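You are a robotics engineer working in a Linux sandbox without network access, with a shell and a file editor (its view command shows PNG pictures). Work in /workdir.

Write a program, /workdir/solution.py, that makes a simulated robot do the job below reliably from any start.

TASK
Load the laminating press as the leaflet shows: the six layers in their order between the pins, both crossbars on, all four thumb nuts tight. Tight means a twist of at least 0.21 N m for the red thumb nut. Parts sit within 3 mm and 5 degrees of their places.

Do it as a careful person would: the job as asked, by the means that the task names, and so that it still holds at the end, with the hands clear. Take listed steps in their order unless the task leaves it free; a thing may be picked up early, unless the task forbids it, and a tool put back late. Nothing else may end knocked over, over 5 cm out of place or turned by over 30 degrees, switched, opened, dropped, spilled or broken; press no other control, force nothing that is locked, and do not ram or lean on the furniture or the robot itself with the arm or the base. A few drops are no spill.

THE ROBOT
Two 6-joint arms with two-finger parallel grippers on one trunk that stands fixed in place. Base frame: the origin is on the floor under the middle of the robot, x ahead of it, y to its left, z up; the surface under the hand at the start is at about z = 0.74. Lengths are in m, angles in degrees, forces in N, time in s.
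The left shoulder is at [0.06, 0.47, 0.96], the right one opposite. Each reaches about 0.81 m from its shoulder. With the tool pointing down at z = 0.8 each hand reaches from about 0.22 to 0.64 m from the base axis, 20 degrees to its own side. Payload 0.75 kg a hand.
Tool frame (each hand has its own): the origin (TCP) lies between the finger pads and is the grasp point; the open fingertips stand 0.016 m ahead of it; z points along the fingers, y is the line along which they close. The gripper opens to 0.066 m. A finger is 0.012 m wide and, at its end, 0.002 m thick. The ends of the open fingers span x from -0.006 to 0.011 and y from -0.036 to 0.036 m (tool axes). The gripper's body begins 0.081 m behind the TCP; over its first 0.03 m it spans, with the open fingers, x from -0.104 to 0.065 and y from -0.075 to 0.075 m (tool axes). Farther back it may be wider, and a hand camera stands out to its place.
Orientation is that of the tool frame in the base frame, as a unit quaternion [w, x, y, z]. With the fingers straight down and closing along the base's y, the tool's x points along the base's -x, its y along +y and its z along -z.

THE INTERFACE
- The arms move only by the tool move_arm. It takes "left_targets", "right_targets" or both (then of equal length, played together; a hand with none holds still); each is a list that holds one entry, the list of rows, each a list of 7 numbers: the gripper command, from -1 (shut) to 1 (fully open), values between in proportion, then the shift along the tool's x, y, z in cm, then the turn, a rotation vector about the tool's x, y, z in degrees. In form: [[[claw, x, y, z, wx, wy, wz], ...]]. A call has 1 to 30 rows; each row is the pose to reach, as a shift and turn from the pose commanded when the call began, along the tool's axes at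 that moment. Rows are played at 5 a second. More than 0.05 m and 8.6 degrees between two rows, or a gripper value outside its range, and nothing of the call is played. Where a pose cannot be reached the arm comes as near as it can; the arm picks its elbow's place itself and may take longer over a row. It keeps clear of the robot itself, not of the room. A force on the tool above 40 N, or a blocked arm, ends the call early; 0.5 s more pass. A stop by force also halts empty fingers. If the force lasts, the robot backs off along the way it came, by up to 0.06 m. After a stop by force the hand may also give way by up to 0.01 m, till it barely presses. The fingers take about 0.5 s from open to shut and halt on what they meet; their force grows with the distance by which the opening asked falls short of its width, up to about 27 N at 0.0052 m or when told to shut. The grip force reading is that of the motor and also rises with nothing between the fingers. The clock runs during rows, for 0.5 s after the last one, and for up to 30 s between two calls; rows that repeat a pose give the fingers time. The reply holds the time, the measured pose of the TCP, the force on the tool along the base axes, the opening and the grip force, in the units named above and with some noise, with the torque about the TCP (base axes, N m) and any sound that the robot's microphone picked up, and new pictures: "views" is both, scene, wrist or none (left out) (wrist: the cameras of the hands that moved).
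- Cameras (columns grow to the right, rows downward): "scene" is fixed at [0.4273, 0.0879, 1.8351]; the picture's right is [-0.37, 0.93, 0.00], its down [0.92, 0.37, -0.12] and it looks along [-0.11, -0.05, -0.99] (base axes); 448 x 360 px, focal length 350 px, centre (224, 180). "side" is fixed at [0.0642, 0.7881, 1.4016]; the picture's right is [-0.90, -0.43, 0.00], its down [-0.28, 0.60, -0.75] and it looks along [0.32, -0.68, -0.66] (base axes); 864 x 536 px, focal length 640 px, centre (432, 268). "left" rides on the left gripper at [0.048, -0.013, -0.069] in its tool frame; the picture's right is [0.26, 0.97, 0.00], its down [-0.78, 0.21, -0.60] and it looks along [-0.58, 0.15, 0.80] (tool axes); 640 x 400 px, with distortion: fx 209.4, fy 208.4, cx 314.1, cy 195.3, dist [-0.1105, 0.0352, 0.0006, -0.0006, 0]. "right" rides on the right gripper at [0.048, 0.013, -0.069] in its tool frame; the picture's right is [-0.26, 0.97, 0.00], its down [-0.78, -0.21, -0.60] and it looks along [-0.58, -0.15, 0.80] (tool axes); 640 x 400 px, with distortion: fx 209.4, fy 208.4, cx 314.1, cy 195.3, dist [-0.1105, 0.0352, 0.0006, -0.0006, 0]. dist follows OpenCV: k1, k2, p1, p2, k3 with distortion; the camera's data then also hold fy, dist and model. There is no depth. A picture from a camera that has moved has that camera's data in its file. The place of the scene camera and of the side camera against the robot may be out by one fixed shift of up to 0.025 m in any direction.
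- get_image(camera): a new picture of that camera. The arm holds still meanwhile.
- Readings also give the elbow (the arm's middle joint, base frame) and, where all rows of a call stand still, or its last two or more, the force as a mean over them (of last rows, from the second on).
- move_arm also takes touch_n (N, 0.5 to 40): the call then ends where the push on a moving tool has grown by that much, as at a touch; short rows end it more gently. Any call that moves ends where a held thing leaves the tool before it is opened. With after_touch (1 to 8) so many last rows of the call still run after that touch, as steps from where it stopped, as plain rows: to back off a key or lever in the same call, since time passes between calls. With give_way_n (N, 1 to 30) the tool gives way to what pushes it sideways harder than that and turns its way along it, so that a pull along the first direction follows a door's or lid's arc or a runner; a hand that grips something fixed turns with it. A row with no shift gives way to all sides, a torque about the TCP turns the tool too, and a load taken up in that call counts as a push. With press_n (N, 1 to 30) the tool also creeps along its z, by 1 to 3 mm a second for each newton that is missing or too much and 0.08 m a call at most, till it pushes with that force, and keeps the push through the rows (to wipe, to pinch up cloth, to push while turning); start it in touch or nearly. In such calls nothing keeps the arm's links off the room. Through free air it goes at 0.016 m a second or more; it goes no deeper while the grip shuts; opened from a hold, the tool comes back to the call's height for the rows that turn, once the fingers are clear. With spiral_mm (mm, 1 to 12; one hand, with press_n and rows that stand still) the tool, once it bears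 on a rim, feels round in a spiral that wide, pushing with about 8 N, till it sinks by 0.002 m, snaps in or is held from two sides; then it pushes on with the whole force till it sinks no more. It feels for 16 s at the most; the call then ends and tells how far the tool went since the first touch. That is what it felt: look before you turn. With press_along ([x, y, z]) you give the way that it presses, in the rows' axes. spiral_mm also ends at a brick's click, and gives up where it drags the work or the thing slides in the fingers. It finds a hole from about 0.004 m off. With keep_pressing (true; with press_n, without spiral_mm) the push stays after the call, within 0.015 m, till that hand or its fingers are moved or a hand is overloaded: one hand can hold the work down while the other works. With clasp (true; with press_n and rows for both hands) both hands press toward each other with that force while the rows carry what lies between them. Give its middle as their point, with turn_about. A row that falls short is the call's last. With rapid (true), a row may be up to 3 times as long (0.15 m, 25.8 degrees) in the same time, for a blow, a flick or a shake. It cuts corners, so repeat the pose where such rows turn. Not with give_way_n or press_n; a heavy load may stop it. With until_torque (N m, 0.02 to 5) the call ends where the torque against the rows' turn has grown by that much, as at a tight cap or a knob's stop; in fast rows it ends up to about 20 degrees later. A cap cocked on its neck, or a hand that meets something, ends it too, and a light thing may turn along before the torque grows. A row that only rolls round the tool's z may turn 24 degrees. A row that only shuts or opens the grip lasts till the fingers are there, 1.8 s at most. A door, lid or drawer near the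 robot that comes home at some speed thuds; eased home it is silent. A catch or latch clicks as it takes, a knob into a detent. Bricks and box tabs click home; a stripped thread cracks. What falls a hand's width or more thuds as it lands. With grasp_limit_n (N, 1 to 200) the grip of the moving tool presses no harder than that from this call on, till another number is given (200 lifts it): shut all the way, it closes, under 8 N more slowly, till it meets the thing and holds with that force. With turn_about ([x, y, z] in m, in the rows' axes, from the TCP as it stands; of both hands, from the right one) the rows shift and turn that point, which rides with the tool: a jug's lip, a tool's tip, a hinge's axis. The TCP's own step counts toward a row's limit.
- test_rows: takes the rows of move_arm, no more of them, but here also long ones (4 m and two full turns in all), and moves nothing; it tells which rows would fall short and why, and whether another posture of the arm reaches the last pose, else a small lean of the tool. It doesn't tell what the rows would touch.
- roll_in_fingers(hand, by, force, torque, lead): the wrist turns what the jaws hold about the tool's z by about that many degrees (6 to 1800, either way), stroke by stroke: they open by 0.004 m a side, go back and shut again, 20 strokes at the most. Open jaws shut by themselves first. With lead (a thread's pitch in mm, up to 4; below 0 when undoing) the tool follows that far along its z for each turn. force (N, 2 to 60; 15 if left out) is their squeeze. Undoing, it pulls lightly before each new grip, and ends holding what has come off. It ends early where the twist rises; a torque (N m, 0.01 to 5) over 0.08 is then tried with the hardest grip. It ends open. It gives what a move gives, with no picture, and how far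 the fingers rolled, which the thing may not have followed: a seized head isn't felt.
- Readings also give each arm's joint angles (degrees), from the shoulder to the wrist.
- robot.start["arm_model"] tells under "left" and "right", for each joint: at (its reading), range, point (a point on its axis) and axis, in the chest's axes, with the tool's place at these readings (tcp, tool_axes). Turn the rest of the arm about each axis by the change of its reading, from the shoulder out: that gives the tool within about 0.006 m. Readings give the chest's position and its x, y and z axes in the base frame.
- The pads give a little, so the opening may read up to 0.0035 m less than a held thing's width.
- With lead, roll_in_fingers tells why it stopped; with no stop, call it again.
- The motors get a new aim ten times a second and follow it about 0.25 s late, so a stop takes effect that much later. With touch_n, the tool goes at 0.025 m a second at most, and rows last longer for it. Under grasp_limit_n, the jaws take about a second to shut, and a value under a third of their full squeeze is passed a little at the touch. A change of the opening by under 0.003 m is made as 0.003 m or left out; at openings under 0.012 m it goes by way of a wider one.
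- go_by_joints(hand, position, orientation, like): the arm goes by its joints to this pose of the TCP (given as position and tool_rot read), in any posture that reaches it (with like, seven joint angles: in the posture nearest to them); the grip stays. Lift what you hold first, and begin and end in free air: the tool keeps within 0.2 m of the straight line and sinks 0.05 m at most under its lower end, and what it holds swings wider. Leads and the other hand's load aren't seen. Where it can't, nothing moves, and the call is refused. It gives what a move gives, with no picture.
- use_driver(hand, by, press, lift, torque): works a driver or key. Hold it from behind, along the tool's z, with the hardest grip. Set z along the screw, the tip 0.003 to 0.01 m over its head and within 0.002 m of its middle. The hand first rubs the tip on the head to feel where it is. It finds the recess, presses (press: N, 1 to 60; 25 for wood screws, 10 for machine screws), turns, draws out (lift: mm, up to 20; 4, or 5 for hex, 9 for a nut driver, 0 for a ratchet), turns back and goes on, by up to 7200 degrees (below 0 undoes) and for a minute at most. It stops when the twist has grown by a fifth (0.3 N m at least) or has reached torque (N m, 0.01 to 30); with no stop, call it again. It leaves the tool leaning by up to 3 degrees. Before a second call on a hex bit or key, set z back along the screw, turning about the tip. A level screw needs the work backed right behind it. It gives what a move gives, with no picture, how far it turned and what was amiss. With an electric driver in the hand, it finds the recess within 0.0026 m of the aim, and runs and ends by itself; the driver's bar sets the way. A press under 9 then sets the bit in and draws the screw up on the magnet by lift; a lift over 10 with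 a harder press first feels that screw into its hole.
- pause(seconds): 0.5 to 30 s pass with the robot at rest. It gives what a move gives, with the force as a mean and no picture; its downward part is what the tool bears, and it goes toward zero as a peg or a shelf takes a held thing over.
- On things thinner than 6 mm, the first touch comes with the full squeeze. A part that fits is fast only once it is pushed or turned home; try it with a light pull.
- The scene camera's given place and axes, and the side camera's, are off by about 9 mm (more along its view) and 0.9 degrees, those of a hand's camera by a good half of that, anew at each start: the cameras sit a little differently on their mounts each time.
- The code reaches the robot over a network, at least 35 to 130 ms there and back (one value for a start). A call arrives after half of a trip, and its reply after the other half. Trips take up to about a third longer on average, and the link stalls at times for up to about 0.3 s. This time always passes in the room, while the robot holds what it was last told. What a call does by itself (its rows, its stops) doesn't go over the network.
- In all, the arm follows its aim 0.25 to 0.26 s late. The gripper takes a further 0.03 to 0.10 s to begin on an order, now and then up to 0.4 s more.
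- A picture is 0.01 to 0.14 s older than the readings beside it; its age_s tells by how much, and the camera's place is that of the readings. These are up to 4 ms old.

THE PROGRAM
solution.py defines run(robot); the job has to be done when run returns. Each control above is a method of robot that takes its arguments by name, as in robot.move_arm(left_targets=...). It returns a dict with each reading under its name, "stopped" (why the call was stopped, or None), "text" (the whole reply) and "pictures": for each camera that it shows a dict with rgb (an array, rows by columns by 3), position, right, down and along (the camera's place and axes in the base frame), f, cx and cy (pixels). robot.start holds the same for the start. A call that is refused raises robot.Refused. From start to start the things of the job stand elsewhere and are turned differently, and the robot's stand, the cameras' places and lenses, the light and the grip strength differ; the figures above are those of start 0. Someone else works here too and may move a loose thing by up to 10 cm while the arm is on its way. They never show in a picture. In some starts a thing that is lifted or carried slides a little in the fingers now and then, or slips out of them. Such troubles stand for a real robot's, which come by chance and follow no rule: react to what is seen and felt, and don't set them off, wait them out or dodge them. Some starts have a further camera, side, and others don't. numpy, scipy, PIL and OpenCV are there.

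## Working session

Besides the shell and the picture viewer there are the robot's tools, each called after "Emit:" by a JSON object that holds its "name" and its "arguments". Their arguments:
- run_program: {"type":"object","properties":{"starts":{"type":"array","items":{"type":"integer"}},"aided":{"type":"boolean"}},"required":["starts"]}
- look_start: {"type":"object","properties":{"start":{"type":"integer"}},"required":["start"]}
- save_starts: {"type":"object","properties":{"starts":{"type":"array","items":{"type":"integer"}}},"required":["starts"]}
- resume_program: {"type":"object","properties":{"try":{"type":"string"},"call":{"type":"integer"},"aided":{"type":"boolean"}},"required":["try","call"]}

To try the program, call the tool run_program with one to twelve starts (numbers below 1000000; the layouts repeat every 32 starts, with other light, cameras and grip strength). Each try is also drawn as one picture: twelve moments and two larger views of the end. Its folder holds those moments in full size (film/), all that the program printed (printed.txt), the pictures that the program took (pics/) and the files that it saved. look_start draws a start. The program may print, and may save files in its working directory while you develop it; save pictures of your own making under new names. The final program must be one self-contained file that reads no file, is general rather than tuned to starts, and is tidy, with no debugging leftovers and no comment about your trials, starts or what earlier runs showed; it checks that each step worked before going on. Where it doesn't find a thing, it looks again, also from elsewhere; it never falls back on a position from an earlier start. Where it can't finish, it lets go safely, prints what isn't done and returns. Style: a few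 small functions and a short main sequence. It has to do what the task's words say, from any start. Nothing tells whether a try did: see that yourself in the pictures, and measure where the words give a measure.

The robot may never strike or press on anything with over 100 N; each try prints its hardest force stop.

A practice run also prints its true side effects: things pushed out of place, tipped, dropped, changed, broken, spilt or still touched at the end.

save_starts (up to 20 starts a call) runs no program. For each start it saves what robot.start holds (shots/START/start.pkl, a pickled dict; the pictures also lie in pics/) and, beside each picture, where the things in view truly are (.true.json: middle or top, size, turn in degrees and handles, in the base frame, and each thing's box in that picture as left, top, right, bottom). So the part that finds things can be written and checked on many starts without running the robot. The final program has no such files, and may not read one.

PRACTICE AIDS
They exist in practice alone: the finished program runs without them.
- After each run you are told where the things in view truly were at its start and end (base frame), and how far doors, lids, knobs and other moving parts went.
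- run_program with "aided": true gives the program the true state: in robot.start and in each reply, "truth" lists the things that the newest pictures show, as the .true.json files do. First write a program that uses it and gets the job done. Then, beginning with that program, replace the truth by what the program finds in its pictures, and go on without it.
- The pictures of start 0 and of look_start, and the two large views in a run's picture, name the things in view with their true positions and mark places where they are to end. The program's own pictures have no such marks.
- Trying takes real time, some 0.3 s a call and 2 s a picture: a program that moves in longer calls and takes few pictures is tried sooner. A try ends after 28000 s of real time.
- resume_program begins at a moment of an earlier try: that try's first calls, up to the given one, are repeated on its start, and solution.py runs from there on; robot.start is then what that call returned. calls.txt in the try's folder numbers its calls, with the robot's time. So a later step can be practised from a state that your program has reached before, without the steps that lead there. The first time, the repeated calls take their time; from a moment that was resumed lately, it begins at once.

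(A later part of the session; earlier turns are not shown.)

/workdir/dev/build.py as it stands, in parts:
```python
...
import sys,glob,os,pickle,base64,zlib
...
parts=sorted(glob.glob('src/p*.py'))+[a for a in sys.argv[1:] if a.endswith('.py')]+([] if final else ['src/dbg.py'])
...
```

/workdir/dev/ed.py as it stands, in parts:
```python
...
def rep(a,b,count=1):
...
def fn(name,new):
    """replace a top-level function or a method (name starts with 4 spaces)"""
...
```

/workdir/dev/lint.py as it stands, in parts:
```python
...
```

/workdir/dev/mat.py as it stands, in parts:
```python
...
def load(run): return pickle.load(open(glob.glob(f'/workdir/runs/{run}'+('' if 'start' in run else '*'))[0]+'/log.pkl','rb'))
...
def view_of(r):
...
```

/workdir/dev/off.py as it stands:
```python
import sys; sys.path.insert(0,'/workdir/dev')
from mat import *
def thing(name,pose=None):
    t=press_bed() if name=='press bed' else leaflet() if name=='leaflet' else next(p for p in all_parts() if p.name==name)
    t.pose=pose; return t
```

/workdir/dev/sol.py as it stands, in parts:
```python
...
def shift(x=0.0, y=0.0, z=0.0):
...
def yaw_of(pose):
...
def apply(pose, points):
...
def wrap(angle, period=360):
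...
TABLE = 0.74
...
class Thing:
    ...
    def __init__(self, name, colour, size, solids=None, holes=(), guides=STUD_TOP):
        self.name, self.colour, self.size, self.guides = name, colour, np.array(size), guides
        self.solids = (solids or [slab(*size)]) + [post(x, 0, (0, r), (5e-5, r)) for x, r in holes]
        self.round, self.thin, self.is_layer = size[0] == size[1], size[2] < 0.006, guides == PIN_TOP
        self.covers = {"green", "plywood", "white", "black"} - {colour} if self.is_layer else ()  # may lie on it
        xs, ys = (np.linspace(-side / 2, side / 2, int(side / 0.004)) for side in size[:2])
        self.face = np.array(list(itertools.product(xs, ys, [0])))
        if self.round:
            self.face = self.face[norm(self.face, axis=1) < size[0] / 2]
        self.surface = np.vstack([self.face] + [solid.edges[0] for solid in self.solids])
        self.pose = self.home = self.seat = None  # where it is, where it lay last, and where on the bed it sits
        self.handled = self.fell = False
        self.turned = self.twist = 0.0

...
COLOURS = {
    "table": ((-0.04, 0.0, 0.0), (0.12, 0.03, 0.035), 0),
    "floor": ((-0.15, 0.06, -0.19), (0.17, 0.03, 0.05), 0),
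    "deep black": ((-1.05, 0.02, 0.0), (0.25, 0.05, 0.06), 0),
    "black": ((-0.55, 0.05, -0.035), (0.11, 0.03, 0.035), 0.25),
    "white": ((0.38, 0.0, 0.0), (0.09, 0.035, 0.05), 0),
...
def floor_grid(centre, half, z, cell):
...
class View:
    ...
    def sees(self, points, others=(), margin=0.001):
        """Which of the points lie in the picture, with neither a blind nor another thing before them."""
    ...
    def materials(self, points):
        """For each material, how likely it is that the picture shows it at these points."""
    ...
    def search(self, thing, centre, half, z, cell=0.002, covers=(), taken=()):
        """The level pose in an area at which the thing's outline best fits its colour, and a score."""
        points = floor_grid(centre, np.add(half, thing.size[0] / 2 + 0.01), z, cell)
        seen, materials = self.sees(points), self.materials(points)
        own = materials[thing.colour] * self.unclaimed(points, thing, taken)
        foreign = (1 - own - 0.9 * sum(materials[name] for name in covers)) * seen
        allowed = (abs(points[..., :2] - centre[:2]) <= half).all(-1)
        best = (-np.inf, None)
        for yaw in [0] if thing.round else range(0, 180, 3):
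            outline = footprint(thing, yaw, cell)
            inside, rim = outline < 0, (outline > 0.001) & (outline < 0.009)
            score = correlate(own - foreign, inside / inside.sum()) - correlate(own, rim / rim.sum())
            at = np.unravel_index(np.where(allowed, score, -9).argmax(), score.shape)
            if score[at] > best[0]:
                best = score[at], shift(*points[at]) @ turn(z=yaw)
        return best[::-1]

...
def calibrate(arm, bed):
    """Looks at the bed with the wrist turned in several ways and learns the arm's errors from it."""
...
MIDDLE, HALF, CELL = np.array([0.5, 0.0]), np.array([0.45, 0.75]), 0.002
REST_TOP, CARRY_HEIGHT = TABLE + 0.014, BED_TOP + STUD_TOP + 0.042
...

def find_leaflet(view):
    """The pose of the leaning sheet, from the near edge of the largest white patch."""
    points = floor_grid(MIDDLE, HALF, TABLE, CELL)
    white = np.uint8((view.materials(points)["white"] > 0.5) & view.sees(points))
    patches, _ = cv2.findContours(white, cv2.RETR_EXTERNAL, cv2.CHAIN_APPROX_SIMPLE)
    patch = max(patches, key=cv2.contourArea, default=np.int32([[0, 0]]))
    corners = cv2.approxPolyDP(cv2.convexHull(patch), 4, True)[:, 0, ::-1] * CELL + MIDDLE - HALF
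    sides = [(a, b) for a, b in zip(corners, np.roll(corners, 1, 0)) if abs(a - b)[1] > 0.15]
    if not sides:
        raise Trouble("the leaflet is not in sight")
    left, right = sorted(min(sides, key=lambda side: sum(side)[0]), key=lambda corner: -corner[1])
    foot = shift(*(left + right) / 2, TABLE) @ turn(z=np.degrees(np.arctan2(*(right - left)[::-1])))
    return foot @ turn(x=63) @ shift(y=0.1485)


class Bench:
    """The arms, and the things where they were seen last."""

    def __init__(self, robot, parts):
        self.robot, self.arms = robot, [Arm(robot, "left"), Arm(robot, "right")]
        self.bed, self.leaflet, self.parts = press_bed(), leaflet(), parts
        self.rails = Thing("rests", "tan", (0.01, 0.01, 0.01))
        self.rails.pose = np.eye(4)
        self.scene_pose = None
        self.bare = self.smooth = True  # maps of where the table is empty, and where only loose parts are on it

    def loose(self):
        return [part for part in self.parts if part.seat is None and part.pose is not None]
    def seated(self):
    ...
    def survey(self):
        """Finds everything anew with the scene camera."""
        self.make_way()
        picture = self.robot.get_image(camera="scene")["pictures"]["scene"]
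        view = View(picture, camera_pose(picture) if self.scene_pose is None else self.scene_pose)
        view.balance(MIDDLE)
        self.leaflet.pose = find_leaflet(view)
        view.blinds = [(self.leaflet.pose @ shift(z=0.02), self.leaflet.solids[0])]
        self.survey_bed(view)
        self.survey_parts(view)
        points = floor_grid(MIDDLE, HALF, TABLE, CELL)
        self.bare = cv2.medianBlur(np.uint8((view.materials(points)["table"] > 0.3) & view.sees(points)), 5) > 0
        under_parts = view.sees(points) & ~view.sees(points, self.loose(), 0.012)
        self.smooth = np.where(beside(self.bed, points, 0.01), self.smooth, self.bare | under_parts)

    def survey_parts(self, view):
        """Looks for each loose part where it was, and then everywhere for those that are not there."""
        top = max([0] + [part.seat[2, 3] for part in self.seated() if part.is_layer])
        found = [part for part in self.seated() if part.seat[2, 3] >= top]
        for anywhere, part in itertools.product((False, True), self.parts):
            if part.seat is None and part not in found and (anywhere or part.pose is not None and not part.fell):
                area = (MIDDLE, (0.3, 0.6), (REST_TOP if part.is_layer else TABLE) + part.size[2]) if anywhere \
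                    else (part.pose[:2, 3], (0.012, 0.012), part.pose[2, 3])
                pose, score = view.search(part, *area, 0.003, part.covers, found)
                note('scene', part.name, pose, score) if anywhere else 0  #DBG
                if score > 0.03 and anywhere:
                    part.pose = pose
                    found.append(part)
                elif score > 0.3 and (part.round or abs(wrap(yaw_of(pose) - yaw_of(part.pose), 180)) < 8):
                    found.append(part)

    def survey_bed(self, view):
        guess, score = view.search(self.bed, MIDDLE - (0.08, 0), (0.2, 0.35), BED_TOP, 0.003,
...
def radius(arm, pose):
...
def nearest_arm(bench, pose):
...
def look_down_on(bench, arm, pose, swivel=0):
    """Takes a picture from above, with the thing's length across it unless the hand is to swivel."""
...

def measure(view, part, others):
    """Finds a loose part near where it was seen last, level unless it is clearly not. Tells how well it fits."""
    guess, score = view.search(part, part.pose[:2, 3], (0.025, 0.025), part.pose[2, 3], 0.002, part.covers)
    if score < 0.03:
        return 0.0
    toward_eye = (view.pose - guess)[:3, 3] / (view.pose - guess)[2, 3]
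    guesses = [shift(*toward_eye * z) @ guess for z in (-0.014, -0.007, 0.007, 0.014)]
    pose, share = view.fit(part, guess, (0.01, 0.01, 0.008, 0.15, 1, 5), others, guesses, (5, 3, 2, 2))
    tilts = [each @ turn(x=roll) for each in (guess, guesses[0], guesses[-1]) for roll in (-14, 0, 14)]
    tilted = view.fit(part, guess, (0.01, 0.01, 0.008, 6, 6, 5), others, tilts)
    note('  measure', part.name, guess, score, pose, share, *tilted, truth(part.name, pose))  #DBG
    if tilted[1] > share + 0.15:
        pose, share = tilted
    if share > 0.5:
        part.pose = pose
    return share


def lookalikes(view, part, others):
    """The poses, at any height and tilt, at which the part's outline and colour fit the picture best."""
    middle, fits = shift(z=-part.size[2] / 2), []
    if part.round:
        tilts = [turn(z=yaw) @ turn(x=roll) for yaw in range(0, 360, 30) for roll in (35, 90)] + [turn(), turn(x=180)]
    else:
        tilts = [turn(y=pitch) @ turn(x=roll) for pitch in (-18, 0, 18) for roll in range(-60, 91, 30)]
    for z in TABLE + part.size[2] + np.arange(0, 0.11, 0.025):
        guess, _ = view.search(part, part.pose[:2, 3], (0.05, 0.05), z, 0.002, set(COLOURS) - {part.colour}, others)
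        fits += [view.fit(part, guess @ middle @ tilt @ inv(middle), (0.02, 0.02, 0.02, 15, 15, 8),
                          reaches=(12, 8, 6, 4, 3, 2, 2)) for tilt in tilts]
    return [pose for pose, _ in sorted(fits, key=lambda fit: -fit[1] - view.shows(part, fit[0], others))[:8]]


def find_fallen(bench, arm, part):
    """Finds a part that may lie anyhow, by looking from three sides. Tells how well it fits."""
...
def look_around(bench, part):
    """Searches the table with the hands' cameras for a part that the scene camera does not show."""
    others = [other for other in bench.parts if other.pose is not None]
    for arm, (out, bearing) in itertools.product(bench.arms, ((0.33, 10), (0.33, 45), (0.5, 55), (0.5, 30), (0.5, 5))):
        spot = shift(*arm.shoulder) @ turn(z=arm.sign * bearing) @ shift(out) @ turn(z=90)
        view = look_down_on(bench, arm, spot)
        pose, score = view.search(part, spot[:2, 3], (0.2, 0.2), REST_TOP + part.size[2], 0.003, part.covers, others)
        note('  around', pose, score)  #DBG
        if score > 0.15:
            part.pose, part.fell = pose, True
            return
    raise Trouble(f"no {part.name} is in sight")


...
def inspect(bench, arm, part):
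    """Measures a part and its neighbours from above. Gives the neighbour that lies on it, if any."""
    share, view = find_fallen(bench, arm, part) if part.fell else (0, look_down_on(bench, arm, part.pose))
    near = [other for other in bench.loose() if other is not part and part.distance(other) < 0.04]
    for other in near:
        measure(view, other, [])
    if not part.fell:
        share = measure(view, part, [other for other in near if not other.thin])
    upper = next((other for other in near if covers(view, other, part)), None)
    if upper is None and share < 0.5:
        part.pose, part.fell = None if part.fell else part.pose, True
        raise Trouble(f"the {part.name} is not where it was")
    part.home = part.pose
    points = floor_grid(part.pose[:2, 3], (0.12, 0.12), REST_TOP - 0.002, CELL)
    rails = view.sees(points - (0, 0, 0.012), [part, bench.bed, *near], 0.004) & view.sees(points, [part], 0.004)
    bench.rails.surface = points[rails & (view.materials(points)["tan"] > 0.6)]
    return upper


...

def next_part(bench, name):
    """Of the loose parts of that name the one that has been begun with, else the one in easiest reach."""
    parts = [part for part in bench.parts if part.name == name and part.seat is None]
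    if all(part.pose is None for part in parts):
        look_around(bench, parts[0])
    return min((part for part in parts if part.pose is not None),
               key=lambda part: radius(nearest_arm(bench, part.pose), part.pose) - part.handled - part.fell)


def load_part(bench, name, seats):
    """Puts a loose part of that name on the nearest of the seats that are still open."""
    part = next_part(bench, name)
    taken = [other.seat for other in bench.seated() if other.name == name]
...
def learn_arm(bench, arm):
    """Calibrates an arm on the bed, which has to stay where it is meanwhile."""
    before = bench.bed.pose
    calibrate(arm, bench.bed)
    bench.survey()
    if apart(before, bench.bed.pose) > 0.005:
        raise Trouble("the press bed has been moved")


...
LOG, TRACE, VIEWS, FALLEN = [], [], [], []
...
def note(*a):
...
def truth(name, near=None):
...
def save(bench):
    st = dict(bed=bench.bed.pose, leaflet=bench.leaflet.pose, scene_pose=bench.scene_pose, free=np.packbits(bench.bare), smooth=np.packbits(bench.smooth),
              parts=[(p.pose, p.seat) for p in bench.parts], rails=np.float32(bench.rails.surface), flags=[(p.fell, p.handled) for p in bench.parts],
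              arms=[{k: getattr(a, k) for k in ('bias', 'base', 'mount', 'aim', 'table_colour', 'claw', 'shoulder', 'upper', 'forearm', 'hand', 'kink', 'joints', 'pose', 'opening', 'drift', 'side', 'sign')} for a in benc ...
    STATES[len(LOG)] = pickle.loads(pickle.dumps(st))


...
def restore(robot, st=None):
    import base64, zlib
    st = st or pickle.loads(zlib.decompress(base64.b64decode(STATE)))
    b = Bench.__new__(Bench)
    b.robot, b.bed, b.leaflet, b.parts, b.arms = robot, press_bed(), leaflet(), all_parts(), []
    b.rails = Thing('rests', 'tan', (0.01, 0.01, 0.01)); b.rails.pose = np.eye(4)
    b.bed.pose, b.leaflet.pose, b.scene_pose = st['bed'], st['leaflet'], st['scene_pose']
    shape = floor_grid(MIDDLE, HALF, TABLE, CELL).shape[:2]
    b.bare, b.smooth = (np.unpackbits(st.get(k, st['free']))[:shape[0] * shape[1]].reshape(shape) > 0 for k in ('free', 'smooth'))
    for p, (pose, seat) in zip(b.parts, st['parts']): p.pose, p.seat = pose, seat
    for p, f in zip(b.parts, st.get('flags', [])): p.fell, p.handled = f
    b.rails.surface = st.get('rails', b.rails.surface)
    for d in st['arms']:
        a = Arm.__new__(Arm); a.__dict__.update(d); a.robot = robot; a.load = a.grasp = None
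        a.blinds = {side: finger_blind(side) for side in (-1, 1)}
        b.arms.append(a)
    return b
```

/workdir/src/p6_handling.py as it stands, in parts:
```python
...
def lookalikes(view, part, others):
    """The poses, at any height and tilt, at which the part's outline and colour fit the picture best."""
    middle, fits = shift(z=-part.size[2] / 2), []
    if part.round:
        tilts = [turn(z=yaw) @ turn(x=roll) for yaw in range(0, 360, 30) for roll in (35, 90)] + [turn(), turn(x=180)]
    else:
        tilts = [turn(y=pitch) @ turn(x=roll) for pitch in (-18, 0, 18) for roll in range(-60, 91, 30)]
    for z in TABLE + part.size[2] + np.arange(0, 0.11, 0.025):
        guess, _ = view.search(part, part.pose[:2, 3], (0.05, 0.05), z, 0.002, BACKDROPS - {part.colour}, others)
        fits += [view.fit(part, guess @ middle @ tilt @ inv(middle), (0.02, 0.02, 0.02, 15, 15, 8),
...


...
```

View /workdir/pics/a.png

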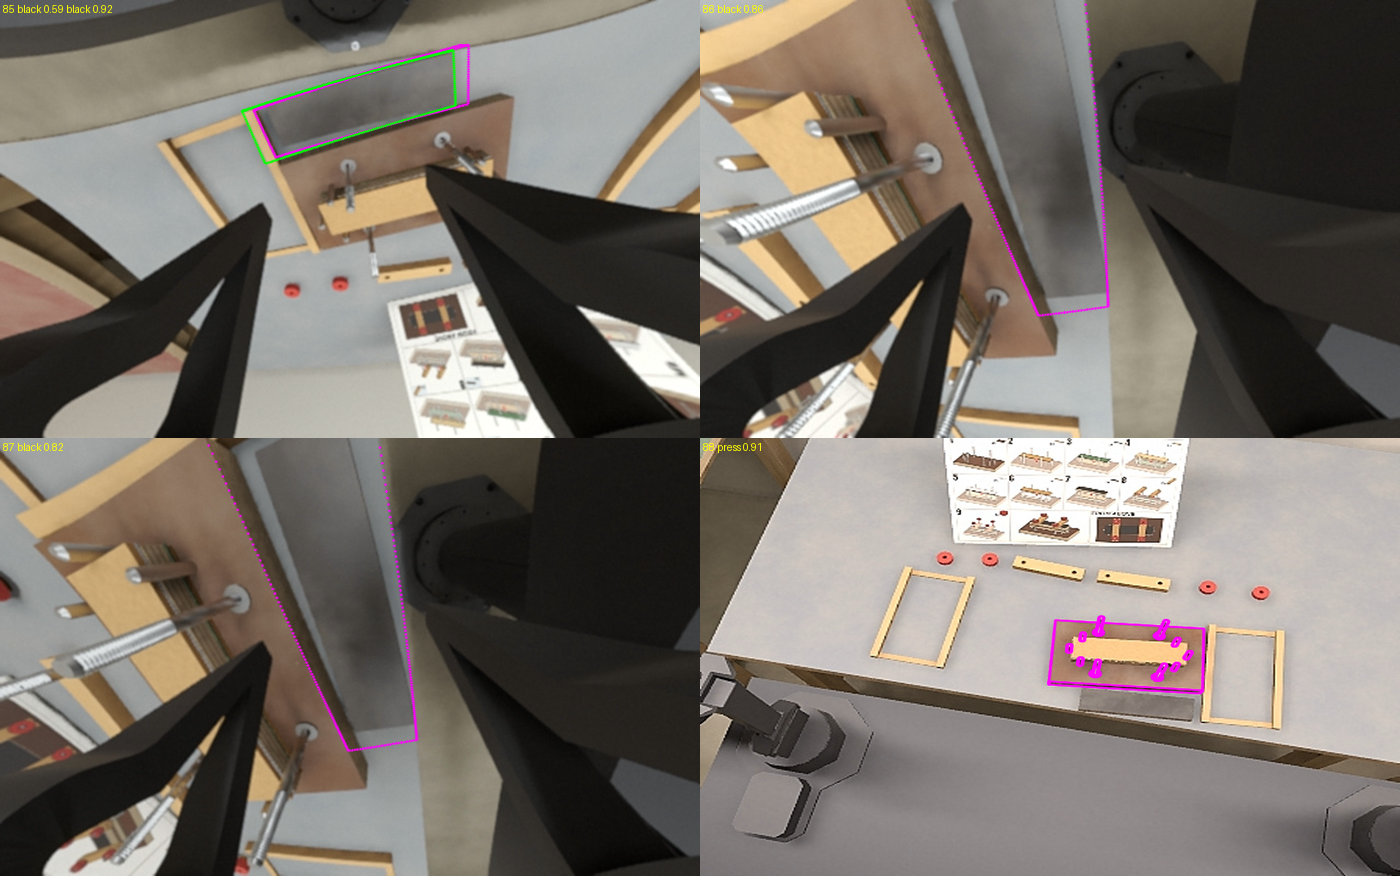

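```bash
cd /workdir && cat > dev/t.py <<'E'
import sys; sys.path.insert(0,'/workdir/dev')
from ed import *
rep('BACKDROPS - {part.colour}','set(COLOURS) - {part.colour}')
rep('sum(materials[name] for name in covers)','sum(materials[name] for name in materials if name in covers)')
rep('''def find_leaflet(view):''','''def bare_table(view):
    """A map of where the picture shows the table itself."""
    points = floor_grid(MIDDLE, HALF, TABLE, CELL)
    return cv2.medianBlur(np.uint8((view.materials(points)["table"] > 0.3) & view.sees(points)), 5) > 0


def find_leaflet(view):''')
rep('''        self.bare = cv2.medianBlur(np.uint8((view.materials(points)["table"] > 0.3) & view.sees(points)), 5) > 0
''','''        self.bare = np.where(view.sees(points), bare_table(view), self.outskirts)
''')
rep('''where only loose parts are on it
''','''where only loose parts are on it
        self.outskirts = False  # a map of the empty table that the hands' cameras have seen
''')
fn('    survey_parts','''
    def survey_parts(self, view):
        """Looks for each loose part where it was, and then everywhere for those that are not there."""
        top = max([0] + [part.seat[2, 3] for part in self.seated() if part.is_layer])
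        found = [part for part in self.seated() if part.seat[2, 3] >= top]
        for part in self.loose():
            if not part.fell and seems_unmoved(view, part, found):
                found.append(part)
        for part in self.parts:
            if part.seat is None and part not in found and not part.lost:
                height = (REST_TOP if part.is_layer else TABLE) + part.size[2]
                pose, score = view.search(part, MIDDLE, (0.3, 0.6), height, 0.003, part.covers, found)
                note('scene', part.name, pose, score)  #DBG
                if score > 0.03:
                    part.pose = pose
                    found.append(part)
''')
rep('''class Bench:''','''def seems_unmoved(view, part, others):
    if view.sees(apply(part.pose, part.face)).mean() < 0.8:
        return True
    pose, score = view.search(part, part.pose[:2, 3], (0.012, 0.012), part.pose[2, 3], 0.003, part.covers, others)
    return score > 0.3 and (part.round or abs(wrap(yaw_of(pose) - yaw_of(part.pose), 180)) < 8)


class Bench:''')
rep('self.handled = self.fell = False','self.handled = self.fell = self.lost = False')
rep('''        part.pose, part.fell = None if part.fell else part.pose, True
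''','''        part.fell, part.lost = True, part.fell
''')
rep('''def measure(view, part, others):''','''def map_outskirts(bench, arm):
    """Looks at the table on the arm's own side, which the scene camera may not cover."""
    for y in (0.42, 0.52, 0.62):
        bench.outskirts = bench.outskirts | bare_table(look_down_on(bench, arm, shift(0.42, -arm.sign * y)))


def measure(view, part, others):''')
rep('''    calibrate(arm, bench.bed)
''','''    calibrate(arm, bench.bed)
    map_outskirts(bench, arm)
''')
rep('''    others = [other for other in bench.parts if other.pose is not None]
''','''    others, part.lost = [other for other in bench.parts if other is not part and other.pose is not None], False
''')
fn('next_part','''
def next_part(bench, name):
    """Of the loose parts of that name the one that has been begun with, else the one in easiest reach."""
    def rank(part):
        reach = np.inf if part.pose is None else radius(nearest_arm(bench, part.pose), part.pose)
        return reach - part.handled - part.fell

    part = min((part for part in bench.parts if part.name == name and part.seat is None), key=rank)
    if part.pose is None or part.lost:
        look_around(bench, part)
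    return part
''')
rep("free=np.packbits(bench.bare),","free=np.packbits(bench.bare), outskirts=np.packbits(bench.outskirts & np.ones_like(bench.bare)),")
rep("b.bare, b.smooth = (","b.bare, b.smooth, b.outskirts = (")
rep("for k in ('free', 'smooth'))","for k in ('free', 'smooth', 'outskirts'))")
E
python3 dev/t.py; python3 dev/build.py; python3 dev/lint.py
cat > dev/ff.py <<'E'
"""ff.py runs..: replays find_fallen on logged views (first case per true pose) and compares with the truth"""
import sys,os; sys.path.insert(0,'/workdir/dev')
from off import *
import sol
for run in sys.argv[1:]:
    if not os.path.exists(f'runs/{run}/log.pkl'): continue
    L=load(run);seen=set();F=L.get('fallen',[])
    for f in F:
        sol.LOG[:]=L['log'][:f['call']];sol.VIEWS.clear();sol.TRACE.clear()
        b=restore(None,L['states'][f['call']]);p=b.parts[f['index']];p.pose=f['start']
        tr=truth(p.name,p.pose)
        if not tr or str(tr) in seen: continue
        seen.add(str(tr));it=iter([view_of(v) for v in L['views'][f['view']:f['view']+3]]);sol.look_down_on=lambda *a:next(it)
        m,_=find_fallen(b,None,p);(c,yaw,tilt),=truth(p.name,p.pose);off=b.bed.pose[:2,3]-truth('press')[0][0][:2]
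        e=(apply(p.pose,(0,0,-p.size[2]/2))-np.r_[off,0]-c)*1000;t=np.degrees(np.arccos(p.pose[2,2]))
        dt=t-(tilt if p.round else min(tilt,180-tilt))
        print(run,f['view'],p.name[:8],round(m,2),e.round(),'tilt',tilt,round(dt),'BAD' if m<.5 or norm(e)>12 or abs(dt)>9 else '',flush=True)
E
R=$(ls runs | grep -E "^02[468]_"); (python3 dev/ff.py $(echo "$R" | awk 'NR%2') > /tmp/a.txt 2>&1 & python3 dev/ff.py $(echo "$R" | awk 'NR%2==0') > /tmp/b.txt 2>&1; wait); cat /tmp/a.txt /tmp/b.txt | wc -l;  cat /tmp/a.txt /tmp/b.txt | grep -E "BAD|rror|thumb.*tilt [1-9]"
```

```text
1655 lines
undefined STATE restore
unused __getattr__
unused restore
44
028_start111 19 cork pad 0.82 [  6.  -4. -22.] tilt 18 -12 BAD
028_start121 115 thumb nu 0.88 [ 1. -2. -7.] tilt 90 1 
028_start86 107 thumb nu 0.91 [-5.  1. -7.] tilt 164 -1 
028_start113 40 green ba 0.23 [-8. -1.  3.] tilt 86 -69 BAD
028_start115 118 thumb nu 0.82 [-3.  0. -8.] tilt 90 1 
028_start98 87 crossbar 0.89 [ 3. -0. -1.] tilt 0 13 BAD
```

```bash
cd /workdir && grep -h FALLEN runs/028_start111/trace.txt | head -1 | cut -c1-220;  grep -h "FALLEN cross" runs/028_start98/trace.txt | head -2 | cut -c1-220; cat /tmp/a.txt /tmp/b.txt | sort > /tmp/new.txt; sed -i 's/set(COLOURS) - {part.colour}, others)/(), others)/' dev/sol.py; R=$(ls runs | grep -E "^02[468]_"); (python3 dev/ff.py $(echo "$R" | awk 'NR%2') > /tmp/a.txt 2>&1 & python3 dev/ff.py $(echo "$R" | awk 'NR%2==0') > /tmp/b.txt 2>&1; wait); cat /tmp/a.txt /tmp/b.txt | sort > /tmp/old.txt; paste /tmp/new.txt <(cut -d' ' -f4- /tmp/old.txt) | cut -c1-120; python3 dev/show.py 028_start111 19 20 21 c=3 raw
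```

```text
67 v21: FALLEN cork pad <0.4470 0.2080 0.7590 y108.0 t0.0> 0.83 <0.4509 0.2149 0.7424 y108.8 t7.6> [0.0299 0.13 0.99] [([0.466, 0.221, 0.753], -71.0, 18)]
381 v89: FALLEN crossbar <0.4100 0.0180 0.7580 y90.0 t0.0> 0.89 <0.4119 0.0199 0.7582 y90.8 t2.5> [0.0032 -0.0435 1.00] [([0.443, 0.025, 0.749], -89.0, 0)]
024_start15 69 crossbar 0.89 [ 0.  3. -1.] tilt 0 9 	0.89 [ 0.  3. -1.] tilt 0 9 
024_start19 75 crossbar 0.89 [ 1.  3. -3.] tilt 0 2 	0.89 [ 1.  3. -3.] tilt 0 2 
024_start20 48 white la 0.91 [ 1.  1. -2.] tilt 0 0 	la 0.91 [ 1.  1. -2.] tilt 0 0 
024_start21 45 white la 0.92 [ 4.  0. -0.] tilt 0 0 	la 0.92 [ 4.  0. -0.] tilt 0 0 
024_start22 74 crossbar 0.89 [-1. -3. -0.] tilt 0 2 	0.89 [-1. -3. -0.] tilt 0 2 
024_start25 29 green ba 0.97 [-2. -0.  0.] tilt 0 1 	ba 0.97 [-2. -0.  0.] tilt 0 1 
024_start4 54 plywood  0.93 [-2.  1. -2.] tilt 0 3 	 0.93 [-2.  1. -2.] tilt 0 3 
024_start4 61 plywood  0.86 [-0.  2. -0.] tilt 0 6 	 0.86 [-0.  2. -0.] tilt 0 6 
026_start31 59 white la 0.89 [-0.  0. -0.] tilt 17 -1 	la 0.89 [-0.  0. -0.] tilt 17 -1 
026_start31 92 crossbar 0.88 [ 0.  2. -1.] tilt 0 1 	0.88 [ 0.  2. -1.] tilt 0 1 
028_start101 102 thumb nu 0.93 [-3. -0. -5.] tilt 0 6 	nu 0.93 [-3. -0. -5.] tilt 0 6 
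028_start101 19 cork pad 0.89 [ 1. -0.  0.] tilt 0 1 	pad 0.89 [ 1. -0.  0.] tilt 0 1 
028_start101 66 black ca 0.95 [-5. -0. -0.] tilt 0 5 	ca 0.95 [-5. -0. -0.] tilt 0 5 
028_start101 89 crossbar 0.89 [ 0. -2. -3.] tilt 0 3 	0.89 [ 0. -2. -3.] tilt 0 3 
028_start111 19 cork pad 0.82 [  6.  -4. -22.] tilt 18 -12 BAD	pad 0.82 [  6.  -4. -22.] tilt 18 -12 BAD
028_start113 35 green ba 0.94 [-0. -1. -1.] tilt 17 0 	ba 0.94 [-0. -1. -1.] tilt 17 0 
028_start113 40 green ba 0.23 [-8. -1.  3.] tilt 86 -69 BAD	ba 0.39 [-8. -1.  3.] tilt 86 -69 BAD
028_start114 19 cork pad 0.9 [ 2. -0. -1.] tilt 8 -1 	pad 0.9 [ 2. -0. -1.] tilt 8 -1 
028_start114 76 green ba 0.93 [ 3. -2. -2.] tilt 0 3 	ba 0.93 [ 3. -2. -2.] tilt 0 3 
028_start115 105 crossbar 0.88 [ 6.  2. -2.] tilt 180 1 	0.88 [ 6.  2. -2.] tilt 180 1 
028_start115 118 thumb nu 0.82 [-3.  0. -8.] tilt 90 1 	nu 0.82 [-3.  0. -8.] tilt 90 1 
028_start115 39 plywood  0.88 [-6.  0. -2.] tilt 2 1 	 0.88 [-6.  0. -2.] tilt 2 1 
028_start115 52 white la 0.92 [-4.  0. -1.] tilt 5 1 	la 0.92 [-4.  0. -1.] tilt 5 1 
028_start115 65 cork pad 0.9 [ 4.  3. -4.] tilt 0 2 	pad 0.9 [ 4.  3. -4.] tilt 0 2 
028_start115 91 crossbar 0.92 [ 1.  5. -2.] tilt 90 -1 	0.92 [ 1.  5. -2.] tilt 90 -1 
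028_start115 98 crossbar 0.95 [ 7.  1. -2.] tilt 90 -8 	0.95 [ 7.  1. -2.] tilt 90 -8 
028_start116 18 cork pad 0.91 [-2.  1. -2.] tilt 0 1 	pad 0.91 [-2.  1. -2.] tilt 0 1 
028_start116 30 plywood  0.89 [ 1. -2. -1.] tilt 0 4 	 0.89 [ 1. -2. -1.] tilt 0 4 
028_start116 59 white la 0.9 [-2. -0. -0.] tilt 21 0 	la 0.9 [-2. -0. -0.] tilt 21 0 
028_start116 85 crossbar 0.89 [-0.  0. -1.] tilt 0 2 	0.89 [-0.  0. -1.] tilt 0 2 
028_start120 78 crossbar 0.9 [ 1. -2. -1.] tilt 180 9 	0.9 [ 1. -2. -1.] tilt 180 9 
028_start121 115 thumb nu 0.88 [ 1. -2. -7.] tilt 90 1 	nu 0.88 [ 1. -2. -7.] tilt 90 1 
028_start121 56 white la 0.93 [ 1.  1. -0.] tilt 5 0 	la 0.93 [ 1.  1. -0.] tilt 5 0 
028_start121 72 black ca 0.8 [ 1.  0. -0.] tilt 0 4 	ca 0.8 [ 1.  0. -0.] tilt 0 4 
028_start86 107 thumb nu 0.91 [-5.  1. -7.] tilt 164 -1 	nu 0.91 [-5.  1. -7.] tilt 164 -1 
028_start86 19 cork pad 0.91 [-3. -0. -1.] tilt 20 0 	pad 0.91 [-3. -0. -1.] tilt 20 0 
028_start86 40 green ba 0.97 [ 2. -1. -0.] tilt 11 0 	ba 0.97 [ 2. -1. -0.] tilt 11 0 
028_start86 52 plywood  0.89 [-5. -0. -1.] tilt 0 4 	 0.89 [-5. -0. -1.] tilt 0 4 
028_start86 72 cork pad 0.93 [ 2.  2. -1.] tilt 0 5 	pad 0.93 [ 2.  2. -1.] tilt 0 5 
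028_start86 81 black ca 0.91 [ 6.  0. -0.] tilt 0 5 	ca 0.91 [ 6.  0. -0.] tilt 0 5 
028_start98 30 green ba 0.95 [-0.  0. -0.] tilt 0 2 	ba 0.95 [-0. -0. -0.] tilt 0 2 
028_start98 44 plywood  0.86 [3. 2. 1.] tilt 7 3 	 0.86 [3. 2. 1.] tilt 7 3 
028_start98 58 white la 0.88 [-0. -1.  1.] tilt 0 4 	la 0.88 [-0. -1.  1.] tilt 0 4 
028_start98 87 crossbar 0.89 [ 3. -0. -1.] tilt 0 13 BAD	0.89 [ 3. -0. -1.] tilt 0 13 BAD
```

View /workdir/pics/a.png

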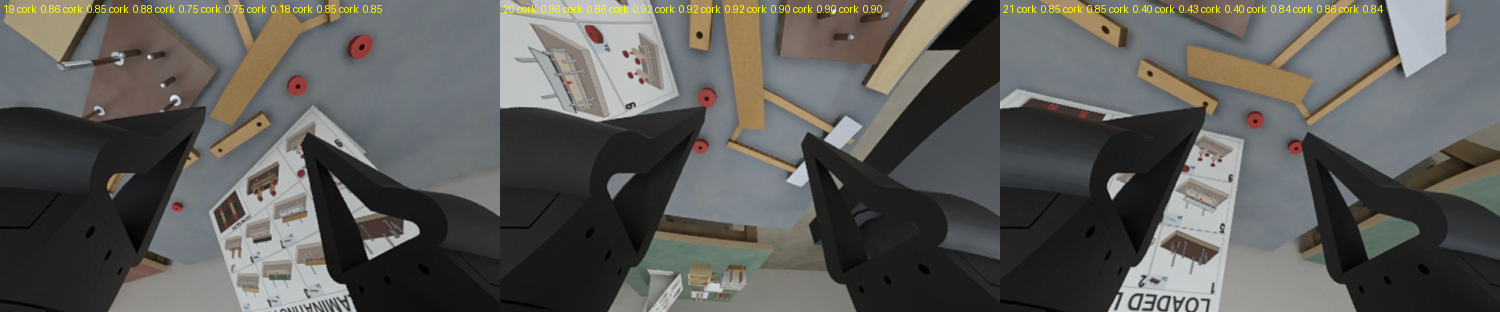

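```bash
cd /workdir && python3 dev/build.py && python3 dev/lint.py; wc -l solution.py src/*.py; ls runs | tail -15
```

```text
1655 lines
undefined STATE restore
unused __getattr__
unused restore
  1655 solution.py
   102 src/dbg.py
   190 src/p1_geometry.py
   183 src/p2_vision.py
   276 src/p3_arm.py
   143 src/p4_bench.py
   199 src/p5_plans.py
   432 src/p6_handling.py
    79 src/p7_nuts.py
    51 src/p9_main.py
  3310 total
033_start111
034_start111
035_start111
036_start111
036_start114
036_start202
036_start213
036_start225
036_start231
036_start238
036_start240
036_start247
036_start264
036_start268
036_start86
```

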